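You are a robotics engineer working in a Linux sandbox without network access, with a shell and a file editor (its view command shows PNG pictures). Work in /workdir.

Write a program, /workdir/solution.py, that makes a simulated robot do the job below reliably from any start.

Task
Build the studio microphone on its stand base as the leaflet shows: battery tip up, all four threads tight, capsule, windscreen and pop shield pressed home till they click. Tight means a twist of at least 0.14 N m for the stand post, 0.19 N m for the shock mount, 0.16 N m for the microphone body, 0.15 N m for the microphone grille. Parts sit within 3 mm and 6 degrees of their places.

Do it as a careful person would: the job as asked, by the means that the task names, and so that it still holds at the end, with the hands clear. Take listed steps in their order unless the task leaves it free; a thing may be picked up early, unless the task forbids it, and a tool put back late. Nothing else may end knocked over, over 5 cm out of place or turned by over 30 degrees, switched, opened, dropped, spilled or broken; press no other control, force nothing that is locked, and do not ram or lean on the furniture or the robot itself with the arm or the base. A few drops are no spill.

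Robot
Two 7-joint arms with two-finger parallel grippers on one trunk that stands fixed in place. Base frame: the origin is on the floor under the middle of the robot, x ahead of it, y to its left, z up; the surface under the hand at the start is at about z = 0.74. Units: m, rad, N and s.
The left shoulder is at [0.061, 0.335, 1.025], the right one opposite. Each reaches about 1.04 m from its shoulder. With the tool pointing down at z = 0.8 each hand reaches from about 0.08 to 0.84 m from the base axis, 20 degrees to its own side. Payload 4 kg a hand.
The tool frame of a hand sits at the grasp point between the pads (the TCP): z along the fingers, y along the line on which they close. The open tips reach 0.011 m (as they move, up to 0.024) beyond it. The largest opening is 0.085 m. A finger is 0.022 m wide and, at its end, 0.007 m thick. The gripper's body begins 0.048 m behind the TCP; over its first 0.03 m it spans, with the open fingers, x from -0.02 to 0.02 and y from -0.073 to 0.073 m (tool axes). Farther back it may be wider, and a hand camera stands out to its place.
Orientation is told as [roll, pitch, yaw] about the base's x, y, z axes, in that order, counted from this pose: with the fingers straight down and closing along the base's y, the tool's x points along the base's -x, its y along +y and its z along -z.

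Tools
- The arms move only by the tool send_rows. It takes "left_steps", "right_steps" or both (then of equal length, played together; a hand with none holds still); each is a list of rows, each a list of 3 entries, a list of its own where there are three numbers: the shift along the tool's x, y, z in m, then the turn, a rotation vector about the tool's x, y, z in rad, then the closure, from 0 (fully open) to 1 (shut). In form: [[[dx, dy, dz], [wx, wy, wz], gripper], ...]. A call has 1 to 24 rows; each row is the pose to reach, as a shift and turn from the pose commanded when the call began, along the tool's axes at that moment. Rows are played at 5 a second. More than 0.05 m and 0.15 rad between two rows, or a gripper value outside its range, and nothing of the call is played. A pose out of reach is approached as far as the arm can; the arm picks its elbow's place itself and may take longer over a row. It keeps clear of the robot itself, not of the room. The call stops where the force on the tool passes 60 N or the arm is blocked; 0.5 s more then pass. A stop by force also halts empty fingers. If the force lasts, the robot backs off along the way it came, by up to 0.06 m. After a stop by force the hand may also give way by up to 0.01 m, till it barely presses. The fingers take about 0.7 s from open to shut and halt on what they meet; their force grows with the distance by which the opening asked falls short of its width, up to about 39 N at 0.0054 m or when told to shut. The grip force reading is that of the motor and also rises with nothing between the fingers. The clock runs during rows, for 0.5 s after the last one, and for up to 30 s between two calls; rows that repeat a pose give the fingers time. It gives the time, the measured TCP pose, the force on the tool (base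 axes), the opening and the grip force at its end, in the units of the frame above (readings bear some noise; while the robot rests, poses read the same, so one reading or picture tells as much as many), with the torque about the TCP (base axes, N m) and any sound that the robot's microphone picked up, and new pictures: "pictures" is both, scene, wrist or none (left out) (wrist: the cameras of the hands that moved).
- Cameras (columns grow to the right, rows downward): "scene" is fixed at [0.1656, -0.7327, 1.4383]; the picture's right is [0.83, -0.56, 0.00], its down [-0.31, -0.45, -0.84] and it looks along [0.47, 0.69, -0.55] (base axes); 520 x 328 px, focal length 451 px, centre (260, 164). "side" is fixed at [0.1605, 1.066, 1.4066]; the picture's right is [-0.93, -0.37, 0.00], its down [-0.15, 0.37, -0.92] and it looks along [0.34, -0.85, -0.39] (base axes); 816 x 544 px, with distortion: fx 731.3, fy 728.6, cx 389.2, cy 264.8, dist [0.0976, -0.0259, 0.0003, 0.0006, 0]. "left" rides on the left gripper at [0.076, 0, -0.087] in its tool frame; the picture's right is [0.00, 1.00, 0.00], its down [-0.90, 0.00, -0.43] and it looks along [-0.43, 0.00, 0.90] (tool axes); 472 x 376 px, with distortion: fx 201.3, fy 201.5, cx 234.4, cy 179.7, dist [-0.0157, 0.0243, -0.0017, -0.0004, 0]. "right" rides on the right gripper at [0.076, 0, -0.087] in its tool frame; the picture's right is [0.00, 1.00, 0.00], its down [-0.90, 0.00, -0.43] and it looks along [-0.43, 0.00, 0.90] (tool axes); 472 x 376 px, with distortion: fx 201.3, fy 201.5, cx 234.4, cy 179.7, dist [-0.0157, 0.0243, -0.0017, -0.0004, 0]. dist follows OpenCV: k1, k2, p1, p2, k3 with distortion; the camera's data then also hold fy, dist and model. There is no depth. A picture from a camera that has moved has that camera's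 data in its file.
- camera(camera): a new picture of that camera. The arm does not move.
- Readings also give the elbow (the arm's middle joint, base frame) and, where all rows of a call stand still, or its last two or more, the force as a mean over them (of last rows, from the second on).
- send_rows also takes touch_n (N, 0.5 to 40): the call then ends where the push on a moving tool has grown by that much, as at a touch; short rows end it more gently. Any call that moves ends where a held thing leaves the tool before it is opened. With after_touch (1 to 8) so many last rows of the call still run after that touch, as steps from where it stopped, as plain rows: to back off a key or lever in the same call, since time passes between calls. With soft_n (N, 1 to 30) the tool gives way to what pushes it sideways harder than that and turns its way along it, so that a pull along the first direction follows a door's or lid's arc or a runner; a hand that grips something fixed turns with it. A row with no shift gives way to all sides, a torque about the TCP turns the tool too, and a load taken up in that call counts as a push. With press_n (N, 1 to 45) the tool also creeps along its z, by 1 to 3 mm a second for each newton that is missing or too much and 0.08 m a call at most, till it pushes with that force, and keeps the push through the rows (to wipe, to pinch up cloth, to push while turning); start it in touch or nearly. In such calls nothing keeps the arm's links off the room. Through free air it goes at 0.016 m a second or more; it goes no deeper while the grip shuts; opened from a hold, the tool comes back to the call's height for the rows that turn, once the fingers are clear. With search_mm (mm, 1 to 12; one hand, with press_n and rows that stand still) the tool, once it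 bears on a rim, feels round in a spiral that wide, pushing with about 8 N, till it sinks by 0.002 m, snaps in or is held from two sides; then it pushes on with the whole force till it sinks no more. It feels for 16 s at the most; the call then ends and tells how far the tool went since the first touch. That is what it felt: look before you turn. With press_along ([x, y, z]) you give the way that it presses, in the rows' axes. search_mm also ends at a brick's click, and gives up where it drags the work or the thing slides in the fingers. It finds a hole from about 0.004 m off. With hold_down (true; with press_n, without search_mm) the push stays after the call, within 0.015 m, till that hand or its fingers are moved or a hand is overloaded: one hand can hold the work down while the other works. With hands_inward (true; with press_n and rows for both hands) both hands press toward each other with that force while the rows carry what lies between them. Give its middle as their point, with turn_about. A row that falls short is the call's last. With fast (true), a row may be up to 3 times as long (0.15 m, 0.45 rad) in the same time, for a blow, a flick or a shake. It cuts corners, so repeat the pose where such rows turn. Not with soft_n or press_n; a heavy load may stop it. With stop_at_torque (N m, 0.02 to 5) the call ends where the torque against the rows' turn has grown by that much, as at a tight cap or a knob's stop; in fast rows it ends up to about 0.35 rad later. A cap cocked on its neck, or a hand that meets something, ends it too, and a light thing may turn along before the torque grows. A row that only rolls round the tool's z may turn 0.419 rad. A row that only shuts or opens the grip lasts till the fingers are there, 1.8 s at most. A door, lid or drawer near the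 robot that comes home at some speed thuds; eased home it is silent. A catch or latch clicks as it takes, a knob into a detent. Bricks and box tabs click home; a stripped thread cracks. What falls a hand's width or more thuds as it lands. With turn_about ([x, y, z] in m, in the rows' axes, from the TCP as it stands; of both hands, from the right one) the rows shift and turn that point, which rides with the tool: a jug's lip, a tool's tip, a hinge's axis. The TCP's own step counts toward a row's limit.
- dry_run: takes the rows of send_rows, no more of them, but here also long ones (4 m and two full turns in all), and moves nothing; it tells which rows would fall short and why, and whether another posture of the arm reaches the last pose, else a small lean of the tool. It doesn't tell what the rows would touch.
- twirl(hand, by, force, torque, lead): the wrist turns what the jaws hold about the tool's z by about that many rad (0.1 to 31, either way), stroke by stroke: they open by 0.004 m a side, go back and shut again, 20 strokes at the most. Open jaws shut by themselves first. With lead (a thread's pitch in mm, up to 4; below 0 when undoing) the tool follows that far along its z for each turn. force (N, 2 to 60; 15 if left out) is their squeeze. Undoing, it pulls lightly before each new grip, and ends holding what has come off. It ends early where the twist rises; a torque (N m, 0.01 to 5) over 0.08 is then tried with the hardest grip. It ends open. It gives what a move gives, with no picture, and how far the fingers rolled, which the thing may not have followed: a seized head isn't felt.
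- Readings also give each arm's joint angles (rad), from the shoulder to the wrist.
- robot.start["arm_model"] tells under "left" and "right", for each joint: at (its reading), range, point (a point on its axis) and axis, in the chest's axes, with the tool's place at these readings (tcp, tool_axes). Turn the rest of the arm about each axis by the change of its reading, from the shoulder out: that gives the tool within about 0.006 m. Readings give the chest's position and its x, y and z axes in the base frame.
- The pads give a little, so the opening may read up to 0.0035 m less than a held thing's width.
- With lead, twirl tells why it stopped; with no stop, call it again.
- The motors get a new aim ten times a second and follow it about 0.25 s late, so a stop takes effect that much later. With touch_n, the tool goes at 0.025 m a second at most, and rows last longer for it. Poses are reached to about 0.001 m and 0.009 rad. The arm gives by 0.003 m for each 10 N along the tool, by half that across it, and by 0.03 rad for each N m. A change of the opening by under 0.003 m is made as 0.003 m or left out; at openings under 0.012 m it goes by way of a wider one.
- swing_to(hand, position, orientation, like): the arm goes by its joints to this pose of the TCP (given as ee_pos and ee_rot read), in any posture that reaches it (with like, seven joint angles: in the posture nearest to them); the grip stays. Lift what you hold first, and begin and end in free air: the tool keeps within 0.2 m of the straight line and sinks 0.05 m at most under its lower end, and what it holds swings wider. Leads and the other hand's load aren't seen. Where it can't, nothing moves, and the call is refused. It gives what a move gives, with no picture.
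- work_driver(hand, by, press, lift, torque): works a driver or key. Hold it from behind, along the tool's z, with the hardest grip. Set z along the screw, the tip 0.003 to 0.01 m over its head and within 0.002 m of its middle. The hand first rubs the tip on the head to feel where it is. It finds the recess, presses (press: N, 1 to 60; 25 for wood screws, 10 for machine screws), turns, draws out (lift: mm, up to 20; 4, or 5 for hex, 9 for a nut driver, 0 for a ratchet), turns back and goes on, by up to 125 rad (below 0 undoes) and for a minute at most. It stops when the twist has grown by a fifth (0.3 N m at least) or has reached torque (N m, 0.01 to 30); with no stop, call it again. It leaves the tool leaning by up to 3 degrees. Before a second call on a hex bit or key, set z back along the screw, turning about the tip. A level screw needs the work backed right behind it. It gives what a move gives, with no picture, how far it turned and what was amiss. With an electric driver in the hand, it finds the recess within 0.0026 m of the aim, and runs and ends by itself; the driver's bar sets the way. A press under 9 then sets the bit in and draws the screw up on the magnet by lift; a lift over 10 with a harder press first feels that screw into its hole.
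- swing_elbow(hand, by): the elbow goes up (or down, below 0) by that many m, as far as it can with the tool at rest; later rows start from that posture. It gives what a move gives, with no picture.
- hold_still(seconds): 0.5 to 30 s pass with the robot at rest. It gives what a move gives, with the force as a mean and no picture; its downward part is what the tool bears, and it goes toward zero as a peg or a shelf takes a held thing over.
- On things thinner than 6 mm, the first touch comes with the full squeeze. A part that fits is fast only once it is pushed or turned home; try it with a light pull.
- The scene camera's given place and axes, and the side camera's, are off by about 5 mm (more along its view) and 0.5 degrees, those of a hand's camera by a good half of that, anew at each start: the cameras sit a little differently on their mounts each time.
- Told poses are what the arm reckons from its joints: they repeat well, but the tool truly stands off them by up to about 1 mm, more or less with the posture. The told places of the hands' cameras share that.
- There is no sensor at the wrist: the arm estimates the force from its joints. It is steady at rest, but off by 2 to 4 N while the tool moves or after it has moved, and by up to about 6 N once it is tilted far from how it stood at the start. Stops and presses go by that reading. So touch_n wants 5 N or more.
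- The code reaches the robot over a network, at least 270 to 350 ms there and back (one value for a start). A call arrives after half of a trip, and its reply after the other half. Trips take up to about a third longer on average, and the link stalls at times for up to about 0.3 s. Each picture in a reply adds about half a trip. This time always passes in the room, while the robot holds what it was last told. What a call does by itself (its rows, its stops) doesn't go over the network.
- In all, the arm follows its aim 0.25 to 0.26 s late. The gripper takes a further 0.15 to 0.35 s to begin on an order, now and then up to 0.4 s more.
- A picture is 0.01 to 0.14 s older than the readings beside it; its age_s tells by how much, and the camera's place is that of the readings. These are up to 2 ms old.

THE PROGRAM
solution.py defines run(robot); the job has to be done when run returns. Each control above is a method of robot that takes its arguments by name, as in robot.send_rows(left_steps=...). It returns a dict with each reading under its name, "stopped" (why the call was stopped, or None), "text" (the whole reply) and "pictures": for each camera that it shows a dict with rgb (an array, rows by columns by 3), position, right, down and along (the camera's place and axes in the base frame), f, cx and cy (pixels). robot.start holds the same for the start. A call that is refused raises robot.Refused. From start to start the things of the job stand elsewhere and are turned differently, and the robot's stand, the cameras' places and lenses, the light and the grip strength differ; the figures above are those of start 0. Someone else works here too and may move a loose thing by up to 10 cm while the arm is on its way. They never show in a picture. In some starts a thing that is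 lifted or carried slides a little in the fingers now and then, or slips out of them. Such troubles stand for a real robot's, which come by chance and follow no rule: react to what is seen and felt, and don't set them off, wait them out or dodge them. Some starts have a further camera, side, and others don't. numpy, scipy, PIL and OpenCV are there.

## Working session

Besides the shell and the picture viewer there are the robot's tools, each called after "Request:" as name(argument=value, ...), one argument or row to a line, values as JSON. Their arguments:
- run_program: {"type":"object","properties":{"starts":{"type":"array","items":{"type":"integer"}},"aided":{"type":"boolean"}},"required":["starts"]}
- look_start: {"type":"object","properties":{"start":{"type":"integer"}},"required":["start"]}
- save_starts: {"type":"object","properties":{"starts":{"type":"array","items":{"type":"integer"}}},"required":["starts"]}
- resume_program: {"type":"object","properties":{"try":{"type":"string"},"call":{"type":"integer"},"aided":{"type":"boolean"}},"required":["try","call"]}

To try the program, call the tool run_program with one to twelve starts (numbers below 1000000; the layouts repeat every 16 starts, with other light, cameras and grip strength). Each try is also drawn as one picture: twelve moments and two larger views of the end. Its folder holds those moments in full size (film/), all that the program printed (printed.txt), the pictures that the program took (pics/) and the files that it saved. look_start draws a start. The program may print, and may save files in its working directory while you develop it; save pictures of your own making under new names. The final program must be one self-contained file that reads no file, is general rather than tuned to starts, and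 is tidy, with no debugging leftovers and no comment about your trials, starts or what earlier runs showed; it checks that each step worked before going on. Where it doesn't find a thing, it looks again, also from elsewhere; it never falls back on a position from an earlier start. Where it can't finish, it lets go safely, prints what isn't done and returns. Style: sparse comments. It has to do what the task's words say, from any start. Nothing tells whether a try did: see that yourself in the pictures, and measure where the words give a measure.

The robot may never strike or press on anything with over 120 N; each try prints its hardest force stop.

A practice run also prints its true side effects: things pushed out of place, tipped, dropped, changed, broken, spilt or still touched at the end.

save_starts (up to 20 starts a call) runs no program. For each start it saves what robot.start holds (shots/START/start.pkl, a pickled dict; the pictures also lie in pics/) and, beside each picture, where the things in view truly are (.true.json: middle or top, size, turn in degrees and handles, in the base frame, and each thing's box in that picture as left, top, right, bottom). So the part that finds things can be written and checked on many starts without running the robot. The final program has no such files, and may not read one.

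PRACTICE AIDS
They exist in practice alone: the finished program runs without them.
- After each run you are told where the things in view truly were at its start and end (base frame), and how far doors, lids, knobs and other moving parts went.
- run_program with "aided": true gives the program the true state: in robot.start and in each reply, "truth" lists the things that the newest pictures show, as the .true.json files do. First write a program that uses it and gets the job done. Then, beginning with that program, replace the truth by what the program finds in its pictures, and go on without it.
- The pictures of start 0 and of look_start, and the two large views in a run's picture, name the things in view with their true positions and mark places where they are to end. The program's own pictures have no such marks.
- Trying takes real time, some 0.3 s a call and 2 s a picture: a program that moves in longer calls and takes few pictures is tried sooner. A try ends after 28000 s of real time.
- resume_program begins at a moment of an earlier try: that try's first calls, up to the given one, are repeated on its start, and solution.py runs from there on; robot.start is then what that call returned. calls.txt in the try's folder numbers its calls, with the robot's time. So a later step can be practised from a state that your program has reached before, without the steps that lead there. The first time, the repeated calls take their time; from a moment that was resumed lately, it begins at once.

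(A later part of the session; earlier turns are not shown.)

```bash
cd /workdir; cat src/6_plan.py
```

```text
# ---------------------------------------------------------------- planning

FITTER = "right"
SOCKET_HEADING = np.radians(-50)
STAND_OFF = 0.07
FIT, STAND, LAY, SHIFT = range(4)
PROGRESS_COST = np.array([0.0, 1.5, 4.0, 6.5])
SLANTS = 15, 30, 45, 55, 62, 68, 80, 90, 105, 120, 130, 145, 180
DISC_THICKNESS = 8


class Grasp:
    """A pose of a tool on a part; offset and attitude are the part's pose in the tool's axes."""

    def __init__(self, arm, part, p, R, width, opening, use):
        self.arm, self.part, self.width, self.opening, self.use = arm, part, width, opening, use
        self.fix(p, R)

    def fix(self, p, R):
        self.p, self.R = p, R
        self.offset, self.attitude = (self.part.p - p) @ R, R.T @ self.part.R

    def follow(self):
        """Move the part along with the hand, unless the fingers have lost it."""
        arm, part = self.arm, self.part
        if arm.gap < max(self.width - 0.009, self.width / 2):
            arm.load = part.p = None
            raise Slipped(f"the {part.name} slipped out of the fingers")
        part.p, part.R = arm.p + arm.R @ self.offset, arm.R @ self.attitude

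    @property
    def before(self):
        return self.p - STAND_OFF * self.R[:, 2]

    def holding(self, p, R):
        """The tool's poses that bring the part to p and R."""
        axes = R @ self.attitude.T
        return p - axes @ self.offset, axes


def crowding(distance, scale):
    return 4 * np.exp(-np.maximum(distance, -5 * scale) / scale)


def grips(part):
    """Ways to hold the part, in its own axes: fingertips, tool axes, width, use and cost."""
    width, top, levels = part.grip
    slanted = grid(SLANTS, levels, [0, 5, 12], ROUND)
    if part.name == "pop shield":
        by_handle = (np.abs(slanted[:, 0] - 55) < 15) & (slanted[:, 3] % 180 == 0)
        rows = np.r_[grid([0], [top], [0], [90, 270], [DISC_THICKNESS], [FIT], [0]),
                     np.c_[slanted, np.tile([width, FIT, 2], (len(slanted), 1))][by_handle]]
    else:
        slant, level, depth, _ = slanted.T
        cost = 0.8 - depth / 24 + np.abs(level - levels[:1]) / 20 + 0.3 * (slant == 68)
        rows = np.r_[grid([0], [top], [0], ROUND, [width], [FIT, STAND], [0]),
                     np.c_[slanted, 0 * slant + width, np.digitize(slant, [0, 70, 160]), cost]]
    slant, level, depth, around, widths, use, cost = rows.T
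    slant, radial = np.radians(slant)[:, None], heading(np.radians(around))
    along, closing = -np.cos(slant) * UP - np.sin(slant) * radial, np.cross(UP, radial)
    tips = (UP * level[:, None] + along * depth[:, None]) / 1000
    ways = [np.c_[tips, along, closing * flip, widths / 1000, use, cost] for flip in (1, -1)]
    if part.round:
        around, flip, depth = grid(np.radians(ROUND), [1, -1], [0.004, 0.009]).T
        tips = UP * part.length / 2 + heading(around) * depth[:, None]
        by_ends = np.tile([part.length, LAY, 1], (len(tips), 1))
        ways.append(np.c_[tips, heading(around), flip[:, None] * UP, by_ends])
    tips, along, closing, rest = np.split(np.concatenate(ways), [3, 6, 9], axis=1)
    use = rest[:, 1].astype(int)
    return tips, frame(along, np.cross(closing, along)), rest[:, 0], use, rest[:, 2] + PROGRESS_COST[use]


def plan_grasp(scene, arms, part, failed=()):
    """The best grasp that brings the part nearer to being fitted."""
    tips, R, width, use, cost = grips(part)
    R, tips = part.R @ R, placed(tips, part.p, part.R)
    p = tips - R[:, :, 2] * tip_reach(width)[:, None]
    lean = angle_between(R[:, :, 2], -UP)
    closed = placed_spheres(hand_spheres(width), p, R)
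    cost += crowding(scene.headroom(closed) + 0.001, 0.001) + 0.5 * lean ** 2
    cost += crowding((part.distance(closed[:, -len(PALM):, :3]) - PALM[:, 3]).min(axis=1), 0.003)
    if part.round:
        cost[(use == FIT) & (not scene.stands(part))] = np.inf
    for grasp in failed:
        cost += 3 * np.exp(-norm(p - grasp.p) / 0.02 - norm(R - grasp.R).max(axis=1) / 0.5)
    index, margin = grid(np.flatnonzero((cost < 12) & (lean < 1.22)), [0.004, 0.007, 0.012]).T
    p, R, width, use, cost = (values[index.astype(int)] for values in (p, R, width, use, cost))
    opening = np.minimum(width + 2 * margin, WIDEST)
    hand = placed_spheres(hand_spheres(opening), p, R)
    sweep = [hand - np.pad(R[:, None, :, 2] * back, ((0, 0), (0, 0), (0, 1)))
             for back in (0, 0.009, 0.025, 0.045, STAND_OFF)]
    sweep += [placed_spheres(hand_spheres(width), p + UP * lift, R) for lift in (0, 0.025)]
    cost += crowding(np.min([scene.clearance(spheres, part) for spheres in sweep], axis=0), 0.004)
    cost += crowding((opening - width) / 2, 0.002)

    options = []
    short = np.argsort(cost)[:500]
    for arm in arms.values():
        q, strain = arm.solve(p[short], R[short])
        strain = np.maximum(strain, arm.solve(p[short] - STAND_OFF * R[short, :, 2], R[short], q, 6)[1])
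        strain[scene.clearance(arm.forearm(q)) < 0.01] = np.inf
        strain[(use[short] == FIT) & (arm.hand != FITTER) & part.round] = np.inf
        away = norm(p[short] - STAND_OFF * R[short, :, 2] - arm.p) + 0.05 * norm(R[short] - arm.R).max(axis=1)
        total = cost[short] + strain + 0.4 * np.minimum(away / 0.05, 1) + 0.3 * (arm.hand != FITTER)
        options += [(total[k], Grasp(arm, part, p[i], R[i], width[i], opening[i], use[i]))
                    for k, i in enumerate(short) if strain[k] < 1]
    hopeless = set()
    for total, grasp in sorted(options, key=lambda option: option[0]):
        kind = grasp.arm, grasp.use, *np.round(part.axis @ np.c_[grasp.R, grasp.p], 3)
        if total < 16 and kind not in hopeless:
            if can_fit(scene, grasp) if grasp.use == FIT else plan_place(scene, arms, grasp):
                grasp.total = total
                return grasp
            if part.round and grasp.use != FIT:
                hopeless.add(kind)
    raise Trouble(f"the {part.name} is out of the hands' reach")


def can_fit(scene, grasp):
    """Whether the hand can centre the part by a crosswise grip, and bring it to its seat."""
    part, arm = grasp.part, grasp.arm
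    if part.name == "base":
        return False
    if not part.round:
        p, R = grasp.holding(*scene.seat(part))
        return np.isfinite(ease(scene, arm, p[None], R[None], grasp.width + 0.006, part)[0])
    R = rolled(grasp.R, np.linspace(0, np.pi / 2, 7))
    p = np.tile(grasp.p, (7, 1))
    spheres = placed_spheres(hand_spheres(grasp.opening), p, R)
    return scene.clearance(spheres, part).min() > 0.006 and arm.solve(p, R)[1].max() < 0.7


def ease(scene, arm, p, R, gap, part):
    """The cost of coming to each of these poses along the tool's z; infinite where it can't be."""
    hand, back = hand_spheres(gap), STAND_OFF * R[:, :, 2]
    q, strain = arm.solve(p, R)
    free = scene.clearance(arm.forearm(q), part)
    for shift in (0, 0.05 * UP, -back):
        free = np.minimum(free, scene.clearance(placed_spheres(hand, p + shift, R), part))
        strain = np.maximum(strain, arm.solve(p + shift, R, q, 5)[1])
    fine = (strain < 0.9) & (free > 0.008) & (scene.headroom(placed_spheres(hand, p, R)) > 0.002)
    return np.where(fine, crowding(free, 0.008) + 2 * strain, np.inf)


def plan_side_view(scene, grasp):
    """A pose of the tool that shows the part from another side than the way in to the grasp."""
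    aside = heading(np.radians([90, 135, 180, 225, 270])) @ grasp.R.T
    p = grasp.before + np.concatenate([0.11 * aside + UP * rise for rise in (0.01, 0.06, 0.12)])
    R = np.tile(grasp.R, (len(p), 1, 1))
    cost = ease(scene, grasp.arm, p, R, WIDEST, None) + 8 * p[:, 2] + norm(p - grasp.arm.p)
    return p[cost.argmin()] if np.isfinite(cost.min()) else grasp.before + 0.04 * UP, grasp.R


def plan_place(scene, arms, grasp):
    """Where to set the grasped part down in the open, as its (p, R), or None."""
    part, mat, gap = grasp.part, scene.mat, min(grasp.width + 0.02, WIDEST)
    if part is scene.base:
        spots = placed(grid([-0.125, -0.105], np.arange(-0.24, 0.2, 0.02), [0]), mat.p, mat.R)
        turns = turn(UP * SOCKET_HEADING)[None]
        cost = 6 * np.abs(spots[:, 1] + 0.04)
    else:
        rows = [-0.14, -0.1, -0.06, 0.05, 0.08, 0.11, 0.14]
        spots = placed(grid(rows, np.arange(-0.2, 0.21, 0.04), [0]), mat.p, mat.R)
        posture = {FIT: np.eye(3), STAND: np.eye(3), SHIFT: TOOL_DOWN}.get(grasp.use)
        if posture is None:
            posture = frame(-grasp.attitude[2] * [1, 1, 0], UP).T
        turns = turn(UP * np.radians(ROUND)[:, None]) @ posture
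        to_base = norm(spots - scene.base.p)
        cost = (2 * norm(spots - part.p) + 2 * to_base + 30 * np.maximum(0.15 - to_base, 0)
                + 0.5 * (mat.height(spots) < MAT) + 10 * np.maximum(spots[:, 0] - 0.6, 0))
    spots[:, 2] = mat.height(spots)
    room = scene.clearance(np.c_[spots + 0.02 * UP, np.full(len(spots), part.radius)][:, None], part)
    cost += np.where(room > 0.02, crowding(room, 0.02), np.inf)
    spot, way = grid(np.argsort(cost)[:16], range(len(turns))).T
    R = turns[way]
    p = spots[spot] - R[:, :, 2] * [1, 1, 0] * part.length / 2
    p[:, 2] -= (R[:, 2] @ part.skin.T).min(axis=1)
    at, axes = grasp.holding(p, R)
    cost = cost[spot] + ease(scene, grasp.arm, at, axes, gap, part) + 0.15 * norm(axes - grasp.R).max(axis=1)
    if grasp.use == LAY:
        top = R[:, :, 2]
        cost += ease(scene, arms[FITTER], spots[spot] + 0.045 * UP, frame(-UP - 0.55 * top, top), gap, part)
    best = cost.argmin()
    return (p[best], R[best]) if np.isfinite(cost[best]) else None


def ways(start, end, low):
    """Corners of routes up, across and down, and how far the tool has turned at each; short
    routes first, or low ones."""
    sideways, found = unit(np.cross(end - start + [1e-6, 0, 0], UP)), []
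    for rise, aside, arch, turned in grid(np.arange(0, 0.34, 0.03), [0, 0.1, -0.1, 0.2, -0.2],
                                          [0, 0.08], [0.5, 0, 1]):
        level = min(start[2], end[2]) + rise
        first, last = (p + UP * max(level - p[2], 0) for p in (start, end))
        corners = np.array([start, first, (first + last) / 2 + aside * sideways + arch * UP, last, end])
        cost = norm(np.diff(corners, axis=0)).sum() + 3 * low * corners[:, 2].max() + abs(turned - 0.5) / 8
        found.append((cost, corners, [0, 0, turned, 1, 1]))
    return [way[1:] for way in sorted(found, key=lambda way: way[0])]


def plan_route(scene, arm, p, R):
    """Rows that take the tool to p and R, clear of things and within the joints' ranges."""
    spheres, held, margin = hand_spheres(arm.gap), None, 0.025
    if arm.load:
        held, margin = arm.load.part, 0.015
        skin = placed(held.skin[::3], arm.load.offset, arm.load.attitude)
        spheres = np.r_[spheres, np.pad(skin, ((0, 0), (0, 1)))]
    q = arm.solve(np.array([arm.p, p]), np.array([arm.R, R]))[0]
    q[0, 6] += 2 * np.pi * np.round((arm.q[6] - q[0, 6]) / (2 * np.pi))
    ps, Rs = path([arm.p, p], arm.R, R, 0.05)
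    rolls = np.unwrap(np.r_[q[0, 6], arm.solve(ps, Rs)[0][:, 6]])
    winding = np.round((q[1, 6] - rolls[-1]) / (2 * np.pi) * (arm.axes[6] @ arm.tool[:, 2]))
    best, least = None, 1.0
    for corners, turned in ways(arm.p, p, bool(held)):
        ps, Rs = path(corners, arm.R, R, 0.025 if held else 0.04, turned, winding)
        fault = 0
        if scene.mat:
            shapes = placed_spheres(spheres, ps, Rs)
            free = np.minimum(scene.clearance(shapes, held), scene.headroom(shapes) - 0.008)
            from_ends = np.minimum(norm(ps - arm.p), norm(ps - p))
            wanted = np.minimum(margin, min(free[0], free[-1]) + 0.15 * from_ends)
            fault = max(0, (wanted - free).max()) / (0.75 * margin)
        if fault < least:
            q, strain = arm.solve(ps, Rs, rounds=15)
            fault += 2 * max(0, strain.max() - max(0.6, strain[0], strain[-1]))
            fault += bool(scene.mat and scene.clearance(arm.forearm(q), held).min() < -0.005)
        if fault < least - 0.1:
            best, least = (ps, Rs), fault
        if least < 0.2:
            break
    if best is None:
        raise Trouble(f"the {arm.hand} arm finds no way")
    return best
```

```bash
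cd /workdir; cat src/7_job.py
```

```text
# ---------------------------------------------------------------- the job

# Two rounds of looks for each hand: x, y toward its own side, pitch, and yaw toward its own side.
SURVEYS = (((0.45, 0.26, 0, 15), (0.47, 0.02, 0, 0), (0.62, 0.08, -12, 0), (0.62, 0.30, -12, 20)),
           ((0.62, 0.45, -5, 40), (0.44, 0.40, 16, 40), (0.44, 0.12, 20, 10), (0.54, 0.12, 0, 90)))
SURVEY_HEIGHT = 1.02
SEARCH_ORDER = ("pop shield", "base", "windscreen", "shock mount", "body", "grille", "capsule",
                "battery", "post")
FLAT = [0.006, 0.006, 0, 0, 0, 0.1]
TIGHT = 0.32
PROBES = sorted(grid(*[np.arange(-3, 4) * 0.0017] * 2, [0]), key=norm)[:29]


class Job:
    def __init__(self, robot):
        self.robot, self.scene = robot, Scene()
        self.arms = {hand: Arm(robot, hand) for hand in SIDES}

    # ------------------------------------------------------------ moving

    def travel(self, arm, p, R):
        for other in self.arms.values():
            if other is not arm:
                self.park(other)
        self.drive(arm, p, R)

    def drive(self, arm, p, R):
        arm.mend_posture()
        for _ in range(4):
            if not arm.play(*plan_route(self.scene, arm, p, R)) and LOAD_SHIFTED not in arm.stopped:
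                raise Trouble(f"the {arm.hand} arm was stopped on its way: {arm.stopped}")
            arm.mend_posture()
            if norm(p - arm.p) < 0.012 and norm(R - arm.R).max() < 0.05:
                return
        raise Trouble(f"the {arm.hand} arm did not get there")

    def park(self, arm):
        p = np.array([0.46, 0.6 * arm.side, 1.1])
        if norm(p - arm.p) > 0.03:
            self.drive(arm, p, turn(UP * 1.3 * arm.side) @ TOOL_DOWN)

    # ------------------------------------------------------------ seeing

    def look(self, arm):
        view = View(self.robot.camera(camera=arm.hand)["pictures"][arm.hand], arm.correction, arm.gap)
        if self.scene.mat:
            view.classify(self.scene.mat)
        return view

    def look_around(self, poses):
        views = []
        for arm in self.arms.values():
            for x, y, pitch, yaw in poses:
                R = Rotation.from_euler("yz", [pitch, yaw * arm.side], degrees=True).as_matrix()
                self.travel(arm, np.array([x, y * arm.side, SURVEY_HEIGHT]), R @ TOOL_DOWN)
                views.append(self.look(arm))
        return views

    def survey(self):
        """Look over the desk for the parts whose places are not known."""
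        scene, views = self.scene, []
        for poses in SURVEYS:
            lost = [scene.parts[name] for name in SEARCH_ORDER
                    if name in scene.parts and scene.parts[name].p is None]
            if not lost:
                return
            views += self.look_around(poses)
            if not scene.mat:
                scene.find_mat(views)
                for view in views:
                    view.classify(scene.mat)
            for part in lost:
                part.p, part.R = Fit(scene, part, views).find()

    def review(self, views, target):
        """Bring the target and its neighbours up to date; those that have gone are lost. Views
        that the newest one does not bear out are dropped."""
        scene, around = self.scene, target.middle
        if target.name == "pop shield":
            holder = scene.holder
            holder.p, _ = Fit(scene, holder, views).adjust(holder.p, holder.R, [0.004, 0.004, 0, 0, 0, 0])
        pose, newest = Fit(scene, target, views).find(), Fit(scene, target, views[-1:])
        if len(views) > 1 and (pose[0] is None or newest.quality(*pose) < 2 * SURE):
            del views[:-1]
            pose = newest.find()
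        target.p, target.R = pose
        for part in scene.things(target):
            if part.grip and part.round and norm(part.middle - around) < 0.2:
                fit = Fit(scene, part, views)
                if fit.area(part.p, part.R) > 300:
                    pose = fit.adjust(part.p, part.R, FLAT, part.middle)
                    part.p, part.R = pose if fit.quality(*pose) > SURE else fit.find()

    def calibrate(self, arm):
        """Find how the camera sits on its mount from how the base seems to move between views."""
        base, views = self.scene.base, []
        for roll, height, x, y in ((-2.1, 0.2, 0, 0), (-2.1, 0.1, 0, 0.06), (0, 0.1, -0.06, 0),
                                   (0, 0.2, 0, 0), (2.1, 0.2, 0, 0), (2.1, 0.1, 0, -0.06)):
            R = arm.upright(base.p, roll)
            self.travel(arm, base.p + R @ [x, y, -height], R)
            views.append(self.look(arm))
        prior = np.eye(6, 8) / np.array([0.003, 0.003, 0.004, 0.006, 0.006, 0.006])[:, None]
        for _ in range(3):
            rows, misses = [prior], [-prior[:, :6] @ arm.correction]
            for view in views:
                fit = Fit(self.scene, base, [view])
                p, base.R = fit.adjust(base.p, base.R, [0.006, 0.006, 0.006, 0, 0, 0.1])
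                if fit.quality(p, base.R) < 2 * SURE or norm(p - base.p) > 0.025:
                    base.p = None
                    raise Trouble("the base is not where it was")
                ray = p + DISC_TOP * UP - view.p
                weight = (np.eye(3) - 0.8 * np.outer(unit(ray), unit(ray))) / 0.0002
                rows.append(weight @ np.c_[-view.R, -np.cross(view.R.T, ray).T, np.eye(3, 2)])
                misses.append(weight @ (p - base.p))
            change = np.linalg.lstsq(np.concatenate(rows), np.concatenate(misses), rcond=None)[0]
            arm.correction = arm.correction + change[:6]
            base.p = base.p + [*change[6:], 0]
            for view in views:
                view.aim(arm.correction)

    def locate_base(self, arm):
        """Place the base by two views from opposite sides, whose errors cancel."""
        base, views = self.scene.base, []
        rolls = [arm.upright(base.p, roll) for roll in (-np.pi / 2, np.pi / 2)]
        for R in sorted(rolls, key=lambda R: norm(R - arm.R).sum()):
            self.travel(arm, base.p + UP * (base.length + 0.06), R)
            views.append(self.look(arm))
        fit = Fit(self.scene, base, views)
        pose = fit.adjust(base.p, base.R, FLAT)
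        if fit.quality(*pose) < 2 * SURE or base.moved_by(*pose) > 0.008:
            base.p, base.R = fit.find()
            raise Trouble("the base is not where it was")
        base.p, base.R = pose

    def check_hold(self, grasp):
        """Before a part goes in: see that the base has stayed, and how the part sits in the hand."""
        arm, part, base = grasp.arm, grasp.part, self.scene.base
        views = [self.look(arm)]
        fit = Fit(self.scene, base, views)
        pose = fit.adjust(base.p, base.R, FLAT)
        self.stood = fit.quality(*pose), pose[0] - base.p
        if fit.quality(*pose) < SURE or base.moved_by(*pose) > 0.004:
            raise Trouble("the base is not where it was")
        fit = Fit(self.scene, part, views)
        pose = fit.adjust(part.p, part.R, [0.001, 0.001, 0.004, 0.01, 0.01, 0], arm.p, arm.R)
        self.held = fit.quality(*pose), (pose[0] - part.p) @ arm.R, Rotation.from_matrix(pose[1] @ part.R.T).as_rotvec() @ arm.R
        if part.name == "windscreen" and fit.quality(*pose) < SURE:
            arm.load = part.p = None
            raise Slipped("the windscreen slipped out of the fingers")
        if not part.round:
            part.p, part.R = pose
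            grasp.fix(arm.p, arm.R)

    # ------------------------------------------------------------ handling

    def approach(self, part, failed):
        """Bring a hand before the part, with a grasp planned on looks from nearby and from there."""
        views = []
        for _ in range(10):
            self.survey()
            if part.p is None:
                raise Trouble(f"the {part.name} was not found")
            grasp = plan_grasp(self.scene, self.arms, part, failed)
            arm = grasp.arm
            there = norm(grasp.before - arm.p) < 0.03 and norm(grasp.R - arm.R).max() < 0.4
            self.travel(arm, *((grasp.before, grasp.R) if views else plan_side_view(self.scene, grasp)))
            if there and len(views) == 2:
                return grasp
            views = views[-1:] + [self.look(arm)]
            self.review(views, part)
            if part.p is None:
                views = []
        raise Trouble(f"the {part.name} could not be made out")

    def close_on(self, grasp):
        arm = grasp.arm
        arm.grip(grasp.width - 0.005 if grasp.part.name == "windscreen" else 0)
        if not -min(0.008, grasp.width / 2) < arm.gap - grasp.width < 0.004:
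            raise Trouble(f"the fingers did not close on the {grasp.part.name}")

    def reach(self, grasp, p, R):
        """Put the open fingers round the part."""
        arm = grasp.arm
        arm.grip(grasp.opening)
        arm.settle_at(p - STAND_OFF * R[:, 2], R)
        arm.move(p, R, 0.005, touch_n=10)
        if norm(p - arm.p) > 0.004:
            raise Trouble(f"the hand met something near the {grasp.part.name}")

    def pick(self, grasp):
        arm, part = grasp.arm, grasp.part
        self.reach(grasp, grasp.p, grasp.R)
        self.close_on(grasp)
        if grasp.use == FIT and part.round:
            arm.grip(grasp.width + 0.008)
            arm.move(grasp.p, rolled(grasp.R, np.pi / 2))
            self.close_on(grasp)
            part.p, part.R = np.r_[arm.p[:2], part.p[2]], np.eye(3)
        grasp.fix(arm.p, arm.R)
        arm.load = grasp
        if not arm.move(arm.p + 0.03 * UP, stride=0.01):
            raise Trouble(f"the {part.name} did not come up")

    def let_go(self, arm, opening):
        """Open the fingers and draw them back."""
        arm.load = None
        arm.grip(min(opening, WIDEST))
        arm.move(arm.p - STAND_OFF * arm.R[:, 2])
        arm.grip(WIDEST)

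    def set_down(self, grasp):
        arm, part, holder = grasp.arm, grasp.part, self.scene.holder
        if part.name == "pop shield":
            place = holder.p, holder.R
            self.probe(arm, *grasp.holding(*place), holder.length, SEATS[part.name].inside)
        else:
            place = plan_place(self.scene, self.arms, grasp)
            if place is None:
                raise Trouble(f"there is no room for the {part.name}")
            p, R = grasp.holding(*place)
            self.travel(arm, p + 0.025 * UP, R)
            arm.move(p - 0.009 * UP, R, 0.003, touch_n=14 if part is self.scene.base else 5)
        part.p, part.R = place
        self.let_go(arm, grasp.width + 0.02)

    def empty_hands(self):
        """After a step that went wrong: set down what is held, and draw the hands back."""
        for arm in self.arms.values():
            try:
                if arm.load:
                    self.set_down(arm.load)
            except Trouble as trouble:
                print(trouble)
            if arm.load:
                arm.move(arm.p - (arm.p[2] - DESK) * UP, stride=0.005, touch_n=6)
            if arm.closure > 0:
                self.let_go(arm, arm.gap + 0.012)

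    def fetch(self, part):
        """Take the part in the grasp that fits it, standing it up first if need be; the base is
        only set down in its working place."""
        failed = []
        for _ in range(10):
            grasp = self.approach(part, failed)
            try:
                self.pick(grasp)
                if grasp.use == FIT:
                    return grasp
                self.set_down(grasp)
                failed.clear()
                if part is self.scene.base:
                    return grasp
            except Trouble as trouble:
                print(trouble)
                failed.append(grasp)
                self.empty_hands()
        raise Trouble(f"the {part.name} could not be taken")

    # ------------------------------------------------------------ fitting

    def probe(self, arm, p, R, over, inside):
        """Lower the load till the tool is about at p, trying nearby if it lands on a rim. A load
        that has slid in the fingers stops early even in its hole, so depths are also compared."""
        self.travel(arm, p + UP * (over + 0.016), R)
        offsets, heights = list(PROBES), []
        while offsets and len(heights) < 2 * len(PROBES):
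            offset = offsets.pop(0)
            arm.settle_at(np.r_[p[:2], arm.p[2]] + offset, R)
            arm.move(p + offset - 0.004 * UP, R, 0.002, touch_n=5)
            height = arm.p[2] - p[2]
            if height < inside or (heights and height < heights[-1][0] - 0.003):
                return
            if heights and height > heights[-1][0] + 0.003:
                offsets.insert(0, heights[-1][1])
            heights.append((height, offset))
            arm.move(arm.p + 0.008 * UP, R)
        raise Trouble(f"the {arm.load.part.name} did not go in")

    def insert(self, grasp):
        """Bring the part to its seat; returns the tool's axes there."""
        arm, part, seat, base = grasp.arm, grasp.part, SEATS[grasp.part.name], self.scene.base
        over = (base.length if part.round else seat.joint) - seat.bottom
        p, R = grasp.holding(*self.scene.seat(part))
        if part.round:
            Rs = rolled(grasp.R, np.linspace(-np.pi, np.pi, 13))
            strain = arm.solve(np.tile(p, (13, 1)), Rs)[1]
            R = frame(-UP, Rs[np.argmin(strain + 0.1 * norm(Rs - grasp.R).max(axis=1))][:, 0])
        self.travel(arm, p + UP * (over + 0.016) + 0.05 * base.R[:, 0], R)
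        self.check_hold(grasp)
        if not part.round:
            p, R = grasp.holding(*self.scene.seat(part))
        try:
            self.probe(arm, p, R, over, seat.inside)
        except Slipped as slip:
            print(slip)
        return p, R

    def screw(self, arm, part):
        """Turn the part till it is tight; False if it never gets so."""
        for _ in range(3):
            arm.read(self.robot.twirl(hand=arm.hand, by=4 * np.pi, force=15, torque=TIGHT,
                                      lead=SEATS[part.name].pitch))
            if arm.stopped:
                break
        return "twist" in arm.stopped

    def push_home(self, arm, part):
        """Feel for the part's top with the fingertips, and press on it if it has yet to click.
        Returns how far the top then is above its place."""
        seat = SEATS[part.name]
        p, R = self.scene.seat(part)
        top = p + UP * (part.length + tip_reach(seat.feeler))
        R = frame(-UP, arm.R[:, 0] if part.round else R[:, 0] * np.sign(R[:, 0] @ arm.upright(top, 0)[:, 0]))
        arm.grip(seat.feeler)
        arm.move(np.r_[top[:2], arm.p[2]], R)
        for share in (0, 0.7, 1):
            if share and seat.push and "snap" not in arm.heard:
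                arm.press(share * seat.push, 2)
                arm.move(arm.p + 0.01 * UP, R)
            elif share:
                break
            arm.move(top - 0.007 * UP, R, 0.004, touch_n=6)
        excess = arm.p[2] - top[2]
        arm.move(top + 0.04 * UP, R)
        arm.grip(WIDEST)
        return excess

    def take_off(self, grasp):
        """Lift a part that sits badly off its seat again."""
        arm, part, pitch = grasp.arm, grasp.part, SEATS[grasp.part.name].pitch
        if pitch:
            arm.read(self.robot.twirl(hand=arm.hand, by=-8 * np.pi, force=30, lead=-pitch))
        self.close_on(grasp)
        if arm.move(arm.p + 0.06 * UP, stride=0.004, touch_n=9):
            arm.load = grasp
            grasp.follow()

    def fit(self, part):
        scene, seat = self.scene, SEATS[part.name]
        grasp = self.fetch(part)
        arm, grasp.opening = grasp.arm, grasp.width + 0.016
        arm.heard = ""
        p, R = self.insert(grasp)
        held, arm.load = bool(arm.load), None
        part.p, part.R = scene.seat(part)
        for _ in range(3):
            tight = held and seat.pitch and self.screw(arm, part)
            if held and not part.round:
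                arm.press(0.8 * seat.push, 2)
            self.let_go(arm, grasp.width + 0.008)
            excess = self.push_home(arm, part)
            if excess < -0.005:
                part.p = None
                raise Trouble(f"the {part.name} did not stay on")
            if excess < 0.002 and (tight or not seat.pitch) and ("snap" in arm.heard or not seat.push):
                return scene.join(part)
            print(f"the {part.name} is not home yet")
            self.reach(grasp, p + excess * UP, R)
            self.close_on(grasp)
            held = True
        self.take_off(grasp)
        raise Trouble(f"the {part.name} would not go home")

    def advance(self):
        """Do the next step."""
        scene, base = self.scene, self.scene.base
        self.survey()
        if base not in scene.fitted or base.p is None or not scene.stands(base):
            self.fetch(base)
            scene.fitted += [base] * (base not in scene.fitted)
        for arm in self.arms.values():
            if not arm.correction.any():
                self.calibrate(arm)
        part = scene.parts[self.remaining()[0]]
        self.locate_base(self.arms[FITTER] if part.round else plan_grasp(scene, self.arms, part).arm)
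        self.fit(part)

    def remaining(self):
        done = [part.name for part in self.scene.fitted]
        return [name for name in SEATS if name not in done]


def run(robot):
    job, setbacks = Job(robot), 0
    while job.remaining() and setbacks < 4:
        try:
            job.advance()
        except (Trouble, robot.Refused) as trouble:
            print(trouble)
            setbacks += 1
            job.empty_hands()
    for arm in job.arms.values():
        job.park(arm)
    if job.remaining():
        print("Not fitted:", ", ".join(job.remaining()))
```

```bash
cd /workdir; cat dev/hook.py dev/sl.py dev/mk.sh dev/ed.py dev/t2.py; ls runs; ls dev
```

```text
# ================= dev hooks
import pickle, time, traceback, os
FULL={'base':'stand base','post':'stand post','shock mount':'shock mount','body':'microphone body','battery':'microphone battery','capsule':'microphone capsule','grille':'microphone grille','windscreen':'foam windscreen','pop shield':'pop shield'}
LOG=open('log.txt','a'); TRUTH={}; ST={'n':0,'t':0}
_print=print
def log(*a):
    with np.printoptions(precision=3,suppress=True,linewidth=200): _print('%3d %4.0f'%(ST['n'],ST['t']),*a,file=LOG,flush=True)
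def print(*a): log('PRINT',*a); _print(*[str(x)[:150] for x in a])
def mm(v): return '('+' '.join('%.1f'%(x*1e3) for x in np.ravel(v))+')'
class Spy:
    def __init__(s,r): s.r=r; s.start=r.start; s.Refused=r.Refused
    def __getattr__(s,name):
        def call(**kw):
            ST['n']+=1; o=getattr(s.r,name)(**kw); ST['t']=o.get('time_s',ST['t'])
            if name=='camera':
                TRUTH.clear()
                for t in o.get('truth') or []: TRUTH[t['name']]=t
                ST['truth']=dict(TRUTH)
            extra=[l[:130] for l in o['text'].split('\n') if not l.startswith(('left_','right_','chest','time_s')) and 'joints allow' not in l and 'as much as was asked' not in l]
            if name=='twirl': log('    twirl %.1f'%o['fingers rolled'],o['stopped'],o.get('right_ft_torque'),[l for l in extra if l.startswith('heard')])
            elif extra and name not in('camera','swing_elbow'): log('   ',name,extra)
            return o
        return call
def err(part,p=None,R=None):
    t=TRUTH.get(FULL[part.name]); p=part.p if p is None else p; R=part.R if R is None else R
    if p is None: return 'LOST'+(' true %s tilt %d'%(t['centre'],t['tilt']) if t else '')
    L=.036 if part.name=='base' else part.length; m=p+R[:,2]*L/2; tilt=np.degrees(angle_between(R[:,2],UP))
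    s='at %s tilt %.0f'%(mm(m),tilt)
    if t:
        s+=' err %s dtilt %.0f'%(mm(m-t['centre']),tilt-t['tilt'])
        if part.name=='base': s+=' dyaw %.1f'%((np.degrees(np.arctan2(R[1,0],R[0,0]))-t['yaw']+90+180)%360-180)
    return s
def after(cls,name,fn):
    old=getattr(cls,name)
    def new(s,*a,**k):
        r=old(s,*a,**k); fn(s,r,*a,**k); return r
    setattr(cls,name,new)
def before(cls,name,fn):
    old=getattr(cls,name)
    def new(s,*a,**k):
        fn(s,*a,**k); return old(s,*a,**k)
    setattr(cls,name,new)
def _look(s,v,arm):
    pickle.dump(dict(n=ST['n'],hand=arm.hand,gap=arm.gap,corr=arm.correction,truth=ST.get('truth'),mat=s.scene.mat and (s.scene.mat.p,s.scene.mat.R),parts={n:(t.p,t.R) for n,t in s.scene.parts.items()},load=arm.load and arm.load.part.name),open('looks.pkl','ab'))
after(Job,'look',_look)
before(Job,'look_around',lambda s,*a,**k:log('survey for:',[n for n,t in s.scene.parts.items() if t.p is None]))
def _rev(s,r,v,t):
    q=Fit(s.scene,t,v).quality(t.p,t.R) if t.p is not None else 0
    log('review',len(v),t.name,err(t),'q %.1f'%q,[n for n,o in s.scene.parts.items() if o.p is None and o is not t] or '')
after(Job,'review',_rev)
after(Job,'calibrate',lambda s,r,a:log('calib',a.hand,mm(a.correction),err(s.scene.base)))
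after(Job,'locate_base',lambda s,r,*a,**k:log('tower',err(s.scene.base)))
after(Job,'check_hold',lambda s,r,g:log('hold q %.1f'%s.held[0],mm(s.held[1]),np.degrees(s.held[2]).round(1),'| model',err(g.part).split('err')[-1],'| base q %.1f'%s.stood[0],mm(s.stood[1])))
after(Job,'push_home',lambda s,r,*a:log('felt',mm(r)))
before(Job,'pick',lambda s,g:log('pick',g.part.name,g.arm.hand[0],'FSLX'[g.use],'a%.0f lean %.0f m%.0f cost %.1f'%(np.degrees(angle_between(-g.R[:,2],g.part.axis)),np.degrees(angle_between(-g.R[:,2],UP)),(g.opening-g.width)*500,getattr(g,'total',0))))
after(Job,'close_on',lambda s,r,g:(abs(g.arm.gap-g.width)>.0012 or norm(g.arm.force)>6) and log('    gap %.1f F'%(g.arm.gap*1e3),g.arm.force))
def _drive(s,r,arm,p,R):
    q=arm.solve(arm.p[None],arm.R[None])[0][0]
    if abs(q[6]-arm.q[6])>.5: log('    posture',arm.hand,arm.q,'model',q)
after(Job,'drive',_drive)
def _move(s,r,p,R=None,stride=0,**k):
    if 'touch_n' in k and not r: log('    touch at %+.1f F'%((s.p-p)[2]*1e3),s.force)
after(Arm,'move',_move)
after(Arm,'press',lambda s,r,f,*a,**k:log('    press',f,mm(s.p),s.force))
after(Job,'set_down',lambda s,r,g:log('set',g.part.name,mm(g.part.p)))
def _save(s):
    st=dict(scene=s.scene,arms={h:{k:v for k,v in vars(a).items() if k!='robot'} for h,a in s.arms.items()})
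    class P(pickle.Pickler):
        def reducer_override(p,o):
            if type(o).__name__ in('Scene','Thing','Piece','Mat'): return (str,(type(o).__name__,)) if False else (dict,((('__cls',type(o).__name__),),),None,None,iter(vars(o).items()))
            return NotImplemented
    P(open('state%03d.pkl'%ST['n'],'wb')).dump(st); log('== step',s.remaining()[0])
before(Job,'advance',_save)
def _revive(o,memo):
    if isinstance(o,dict) and '__cls' in o:
        if id(o) not in memo:
            memo[id(o)]=x=object.__new__(globals()[o['__cls']])
            for k,v in o.items():
                if k!='__cls': setattr(x,k,_revive(v,memo))
        return memo[id(o)]
    if isinstance(o,dict): return {k:_revive(v,memo) for k,v in o.items()}
    if isinstance(o,list): return [_revive(v,memo) for v in o]
    return o
_run=run
def run(robot):
    t0=time.time(); robot=Spy(robot)
    try:
        if RESUME:
            raw=pickle.load(open(RESUME,'rb')); st=_revive(raw,{}); ST['n']=int(RESUME[-7:-4])
            def init(s,r):
                s.robot=r; s.scene=st['scene']; s.arms={}
                for h in SIDES: s.arms[h]=a=object.__new__(Arm); vars(a).update(st['arms'][h]); a.robot=r
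            Job.__init__=init
        _run(robot)
    except Exception:
        log(traceback.format_exc()); _print(traceback.format_exc()[-600:])
    log('end real %.0f cpu %.0f'%(time.time()-t0,time.process_time()))
"""loads the src parts as one module"""
import glob,types,sys
sys.path.insert(0,'/workdir/dev')
src=''.join(open(f).read() for f in sorted(glob.glob('/workdir/src/[0-9]*.py')))
open('/workdir/dev/_sol.py','w').write(src)
from _sol import *
import _sol as S
import vlib, json, pickle, time
from PIL import Image
FULL={'base':'stand base','post':'stand post','shock mount':'shock mount','body':'microphone body','battery':'microphone battery','capsule':'microphone capsule','grille':'microphone grille','windscreen':'foam windscreen','pop shield':'pop shield'}
def picfiles(d): return [f for f in sorted(glob.glob(f'{d}/pics/*.png')) if '/000' not in f and ('left' in f or 'right' in f)]
def mkview(f,gap=.085,c=np.zeros(6)):
    p=vlib.load(f); v=View(p,c,gap); v.file=f
    K=np.array([[v.focal[0],0,v.centre[0]],[0,v.focal[1],v.centre[1]],[0,0,1]]); v.rgb=cv2.undistort(p['rgb'],K,np.array(p['dist'])); return v
def views(s): return [mkview(f) for f in picfiles(f'/workdir/surv/{s}')]
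PAL=np.array([(255,0,255),(200,160,100),(70,120,120),(230,230,200),(90,90,90),(0,0,0),(120,0,0),(170,190,255),(200,200,60),(255,200,0),(255,255,255),(0,160,0),(130,100,200),(255,80,0),(0,255,255)],np.uint8)
def crop(v,t,p=None,R=None,sc=4,w=40,lines=True):
    p=t.p if p is None else p; R=t.R if R is None else R
    c=v.project(p+R[:,2]*t.length/2); M=np.array([[sc,0,sc*(w-c[0])],[0,sc,sc*(w-c[1])]],float)
    im=cv2.warpAffine(v.rgb,M,(2*w*sc,2*w*sc),flags=cv2.INTER_CUBIC)
    uv=(v.project(placed(t.corners,p,R))-c+w)*sc
    for i in range(len(t.pieces)*lines):
        cv2.polylines(im,[cv2.convexHull(np.clip(uv[t.cuts[i]:t.cuts[i+1]]*16,-1e5,1e5).astype(np.int32))],True,(0,255,255),1,cv2.LINE_AA,4)
    return im
def sheet(ims,cols,out='/tmp/m.png'):
    h=max(i.shape[0] for i in ims);w=max(i.shape[1] for i in ims); W=np.zeros((h*((len(ims)+cols-1)//cols),w*cols,3),np.uint8)
    for k,i in enumerate(ims): W[k//cols*h:k//cols*h+i.shape[0],k%cols*w:k%cols*w+i.shape[1]]=i
    Image.fromarray(W).save(out)
def looks(run):
    d=glob.glob(f'/workdir/runs/{run}*')[0] if '/' not in run else run; out={}; f=open(d+'/looks.pkl','rb')
    while True:
        try: l=pickle.load(f)
        except EOFError: break
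        out[l['n']]=l
    F=sorted(picfiles(d),key=lambda f:int(f.split('/')[-1].split('_')[0]))[-len(out):]
    for l,f in zip(out.values(),F): l['file']=f; assert l['hand'] in f
    return out
def scene_of(l):
    sc=Scene(); m=object.__new__(Mat); m.p,m.R=l['mat']; m.leaflet_normal=np.array([-np.cos(LEAFLET_LEAN),0,np.sin(LEAFLET_LEAN)]); sc.mat=m
    for name,(place,pieces) in FIXTURES.items():
        f=Thing(name,pieces); f.p,f.R=m.p+m.R@place,m.R; sc.fixtures.append(f); sc.holder=f
    for n in SHAPES:
        if n in l['parts']: sc.parts[n].p,sc.parts[n].R=l['parts'][n]
        else: sc.join(sc.parts[n])
    if l['n']>60: sc.fitted.append(sc.base)
    return sc
def view_of(l,sc=None,c=None):
    v=mkview(l['file'],l['gap'],l['corr'] if c is None else c)
    if sc: v.classify(sc.mat)
    return v
def cls(v):
    im=PAL[v.odds[...,:-1].argmax(2)]; im[~v.seen]//=3; return im
def outline(v,things,im=None):
    im=(v.rgb if im is None else im).copy()
    for t in things:
        uv=v.project(placed(t.corners,t.p,t.R))
        for i in range(len(t.pieces)): cv2.polylines(im,[cv2.convexHull(np.clip(uv[t.cuts[i]:t.cuts[i+1]]*16,-1e5,1e5).astype(np.int32))],True,(0,255,255),1,cv2.LINE_AA,4)
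    return im
def state(run,n=-1):
    d=glob.glob(f'/workdir/runs/{run}')[0]; f=sorted(glob.glob(d+'/state*.pkl'))[n] if n<0 else d+'/state%03d.pkl'%n
    def rv(o,memo):
        if isinstance(o,dict) and '__cls' in o:
            if id(o) not in memo:
                memo[id(o)]=x=object.__new__(getattr(S,o['__cls']))
                for k,v in o.items():
                    if k!='__cls': setattr(x,k,rv(v,memo))
            return memo[id(o)]
        if isinstance(o,dict): return {k:rv(v,memo) for k,v in o.items()}
        if isinstance(o,list): return [rv(v,memo) for v in o]
        return o
    raw=pickle.load(open(f,'rb')); st=rv(raw,{}); arms={}
    for h in SIDES: arms[h]=a=object.__new__(Arm); vars(a).update(st['arms'][h])
    return st['scene'],arms
def topview(sc,out='/tmp/m.png',hands=()):
    im=np.full((700,1000,3),230,np.uint8); P=lambda p:np.int32(np.c_[500-p[...,1].ravel()*1000,900-p[...,0].ravel()*1000])
    cv2.polylines(im,[P(placed(np.array([[0,-.275,0],[0,.275,0],[.4,.275,0],[.4,-.275,0.]]),sc.mat.p,sc.mat.R))],True,(0,120,120))
    cv2.polylines(im,[P(placed(np.array([[.25,-.215,0],[.25,.215,0]]),sc.mat.p,sc.mat.R))],True,(0,0,0))
    for t in sc.things():
        c=placed(t.corners,t.p,t.R)
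        for i in range(len(t.pieces)): cv2.polylines(im,[cv2.convexHull(P(c[t.cuts[i]:t.cuts[i+1]]))],True,(200,0,0))
    for sp in hands:
        for s,c in zip(sp,P(sp[:,:3])): cv2.circle(im,tuple(c),int(s[3]*1000)+1,(0,0,255))
    Image.fromarray(im).save(out)
#!/bin/bash
# mk.sh [clean | state.pkl]
cd /workdir; cat src/[0-9]*.py > solution.py
if [ "$1" != clean ]; then echo -e "\nRESUME='$1'" >> solution.py; cat dev/hook.py >> solution.py; [ -f dev/extra.py ] && cat dev/extra.py >> solution.py; fi
python3 -m py_compile solution.py && wc -l solution.py
import os; os.chdir('/workdir')
def sub(f,a,b):
    f=[g for g in __import__('glob').glob(f'/workdir/src/{f}*.py')][0] if isinstance(f,int) else f
    s=open(f).read(); assert s.count(a)==1,(f,s.count(a),a); open(f,'w').write(s.replace(a,b,1))
def between(n,a,b,new):
    f=__import__('glob').glob(f'/workdir/src/{n}*.py')[0]; s=open(f).read(); i=s.index(a); j=s.index(b,i) if b else len(s)
    open(f,'w').write(s[:i]+new+s[j:])
from sl import *
ORDER=['pop shield','base','windscreen','shock mount','body','grille','capsule','battery','post']
def survey(s,V=None):
    V=V or views(s); sc=Scene(); sc.find_mat(V); Q={}
    for v in V: v.classify(sc.mat)
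    for n in ORDER:
        t=sc.parts[n]; f=Fit(sc,t,V); t.p,t.R=f.find()
        if t.p is None: t.p,t.R=f.search()
        Q[n]=f.quality(t.p,t.R)
    return sc,V,Q
def job(s):
    cv2.setNumThreads(1)
    t0=time.time(); sc,V,Q=survey(s); T=vlib.truth(s); o=[]
    for n in ORDER:
        t=sc.parts[n]; tr=T[FULL[n]]; e=(t.middle-tr['centre'])*1e3; tilt=np.degrees(angle_between(t.axis,UP))
        o.append('%4.0f%s%4.0f %.1f'%(norm(e),'*' if norm(e)>5 or abs(tilt-tr['tilt'])>10 else ' ',tilt-tr['tilt'],Q[n]))
    pickle.dump({n:(t.p,t.R) for n,t in sc.parts.items()},open(f'dev/fit{s}.pkl','wb'))
    return '%2d %2.0fs '%(s,time.time()-t0)+'|'.join(o)
if __name__=='__main__':
    import multiprocessing as mp
    print('       '+'|'.join('%13s'%n for n in ORDER))
    with mp.Pool(2) as P:
        for l in P.imap(job,[int(a) for a in sys.argv[1:]] or range(16)): print(l,flush=True)
002_start0
003_start0
004_start0
005_start10
006_start10
007_start10
008_start10
009_start10
010_start10
011_start10
012_start10
013_start10
014_start10
015_start10
016_start10
017_start10
018_start0
018_start1
018_start2
018_start3
018_start4
018_start5
018_start6
018_start7
019_start10
019_start11
019_start12
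019_start13
019_start14
019_start15
019_start8
019_start9
020_start8
021_start0
022_start1
022_start2
022_start3
023_start2
023_start3
023_start4
023_start5
023_start6
023_start7
023_start8
023_start9
B.pkl
__pycache__
_sol.py
board0.py
dims.py
ed.py
fit0.pkl
fit1.pkl
fit10.pkl
fit11.pkl
fit12.pkl
fit13.pkl
fit14.pkl
fit15.pkl
fit2.pkl
fit3.pkl
fit4.pkl
fit5.pkl
fit6.pkl
fit7.pkl
fit8.pkl
fit9.pkl
hook.py
lab0.pkl
lab1.pkl
lab10.pkl
lab11.pkl
lab12.pkl
lab13.pkl
lab14.pkl
lab15.pkl
lab2.pkl
lab3.pkl
lab4.pkl
lab5.pkl
lab6.pkl
lab7.pkl
lab8.pkl
lab9.pkl
label.py
mk.sh
mont.py
p1.py
samples.pkl
sl.py
t1.py
t2.py
t3.py
t4.py
t5.py
t6.py
t7.py
t8.py
train.py
vlib.py
xlib.py
```

```bash
cd /workdir; cat runs/023_start6/log.txt | cut -c1-200 | head -90
```

```text
  0    0 == step post
  0    0 survey for: ['base', 'post', 'shock mount', 'body', 'battery', 'capsule', 'grille', 'windscreen', 'pop shield']
 23   58 review 1 base at (516.0 -129.7 770.2) tilt 0 err (-1.0 -1.7 0.2) dtilt 0 dyaw -1.4 q 3.6 
 25   62 review 2 base at (516.6 -130.2 770.5) tilt 0 err (-0.4 -2.2 0.5) dtilt 0 dyaw -0.2 q 3.7 
 26   65 pick base r S a0 lean 0 m12 cost 1.5
 36   93     posture right [ 0.407  0.644 -0.581  2.023  0.583  0.644  0.375] model [ 0.814  0.556 -0.002  2.037  0.005  0.549  0.933]
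 37   96     touch at +9.5 F [ -1.6   2.8 -14. ]
 40  102 set base (325.0 -47.7 740.0)
 59  146 calib left (-0.0 -2.7 3.4 1.6 -0.0 9.0) at (324.2 -48.5 758.0) tilt 0 err (0.2 0.5 0.0) dtilt 0 dyaw -0.3
 74  183 calib right (1.1 -1.3 2.2 -4.7 -6.8 -1.0) at (324.9 -49.9 758.0) tilt 0 err (0.9 -0.9 0.0) dtilt 0 dyaw -0.5
 80  198 tower at (324.9 -49.9 758.0) tilt 0 err (0.9 -0.9 0.0) dtilt 0 dyaw 0.7
 82  202 review 1 post at (477.8 152.8 763.0) tilt 90 err (1.8 -2.2 0.0) dtilt 0 q 2.4 
 84  206 review 2 post at (478.3 153.8 763.0) tilt 90 err (2.3 -1.2 0.0) dtilt 0 q 2.5 
 85  210 pick post r L a90 lean 0 m7 cost 4.9
 94  232     touch at +9.0 F [-1.  -0.4  2.6]
 97  237 set post (478.2 -47.0 763.0)
100  247 review 1 post at (498.2 -60.4 763.0) tilt 90 err (-0.8 -0.4 0.0) dtilt -0 q 2.0 
102  251 review 2 post at (497.9 -60.4 763.0) tilt 90 err (-1.1 -0.4 0.0) dtilt 0 q 2.0 
103  254 pick post r S a62 lean 28 m12 cost 2.4
114  281     touch at +8.0 F [-1.5  0.   0.4]
117  286 set post (500.7 -60.0 752.0)
119  292 review 1 post at (500.9 -60.7 778.0) tilt 0 err (0.9 -0.7 0.0) dtilt 0 q 1.7 
123  306 review 2 post at (500.7 -60.7 778.0) tilt 0 err (0.7 -0.7 0.0) dtilt 0 q 1.7 
124  310 pick post r F a0 lean 0 m12 cost 0.0
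137  336 hold q 1.1 (0.6 -0.4 0.8) [ 0.   0.3 -0. ] | model  (0.1 -0.3 -0.4) dtilt -0 | base q 2.8 (0.0 0.1 0.0)
139  342     touch at +8.5 F [0.  3.1 2.1]
140  400     twirl 12.6 None [-0.53, 0.16, 0.12] []
141  449     twirl 6.3 the twist at the wrist rose to the torque asked for [-0.17, 0.02, -0.09] []
147  461     touch at +7.1 F [0.4 1.6 2.2]
149  464 felt (0.1)
149  464 == step shock mount
154  478 tower at (324.9 -49.9 758.0) tilt 0 err (0.9 -0.9 0.0) dtilt 0 dyaw -0.5
158  494 review 1 shock mount at (631.3 119.1 769.0) tilt 0 err (1.3 0.1 0.0) dtilt 0 q 2.8 
160  503 review 2 shock mount at (631.4 119.6 769.0) tilt 0 err (1.4 0.6 0.0) dtilt 0 q 2.9 
161  507 pick shock mount l S a0 lean 0 m12 cost 2.0
171  530     touch at +8.9 F [0.3 0.4 0.8]
174  536 set shock mount (502.4 -99.9 752.0)
178  550 review 1 shock mount at (501.7 -103.5 769.1) tilt 0 err (0.7 -3.5 0.1) dtilt 0 q 2.9 
180  554 review 2 shock mount at (502.2 -102.5 769.1) tilt 0 err (1.2 -2.5 0.1) dtilt 0 q 2.9 
181  558 pick shock mount r F a0 lean 0 m12 cost 0.1
191  580 hold q 2.0 (0.6 -0.7 4.0) [-0.2  0.   0. ] | model  (1.4 0.9 -0.0) dtilt 1 | base q 2.4 (0.0 0.2 0.0)
196  590     touch at +12.1 F [-0.5  1.5  1. ]
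201  598     touch at +12.7 F [-1.8  0.7  3.1]
206  604     touch at +14.2 F [-1.2  2.1  2.1]
209  610     touch at +8.9 F [-1.9  2.   2.2]
210  669     twirl 12.6 None [-0.43, -0.04, -0.02] []
211  712     twirl 5.9 the twist at the wrist rose to the torque asked for [-0.33, -0.06, 0.04] []
217  724     touch at +5.2 F [-2.  -1.   3.4]
219  727 felt (-1.8)
219  727 == step body
224  738 tower at (324.9 -49.9 758.0) tilt 0 err (0.9 -0.9 0.0) dtilt 0 dyaw 0.4
224  738 PRINT the body is out of the hands' reach
224  738 == step body
229  753 tower at (325.0 -49.9 758.0) tilt 0 err (1.0 -0.9 0.0) dtilt 0 dyaw -1.8
229  753 PRINT the body is out of the hands' reach
229  753 == step body
234  767 tower at (325.0 -49.9 758.0) tilt 0 err (1.0 -0.9 0.0) dtilt 0 dyaw 0.8
234  767 PRINT the body is out of the hands' reach
234  767 == step body
239  781 tower at (325.0 -49.9 758.0) tilt 0 err (1.0 -0.9 0.0) dtilt 0 dyaw -1.4
239  781 PRINT the body is out of the hands' reach
241  791 PRINT Not fitted: body, battery, capsule, grille, windscreen, pop shield
241  791 end real 417 cpu 44
```

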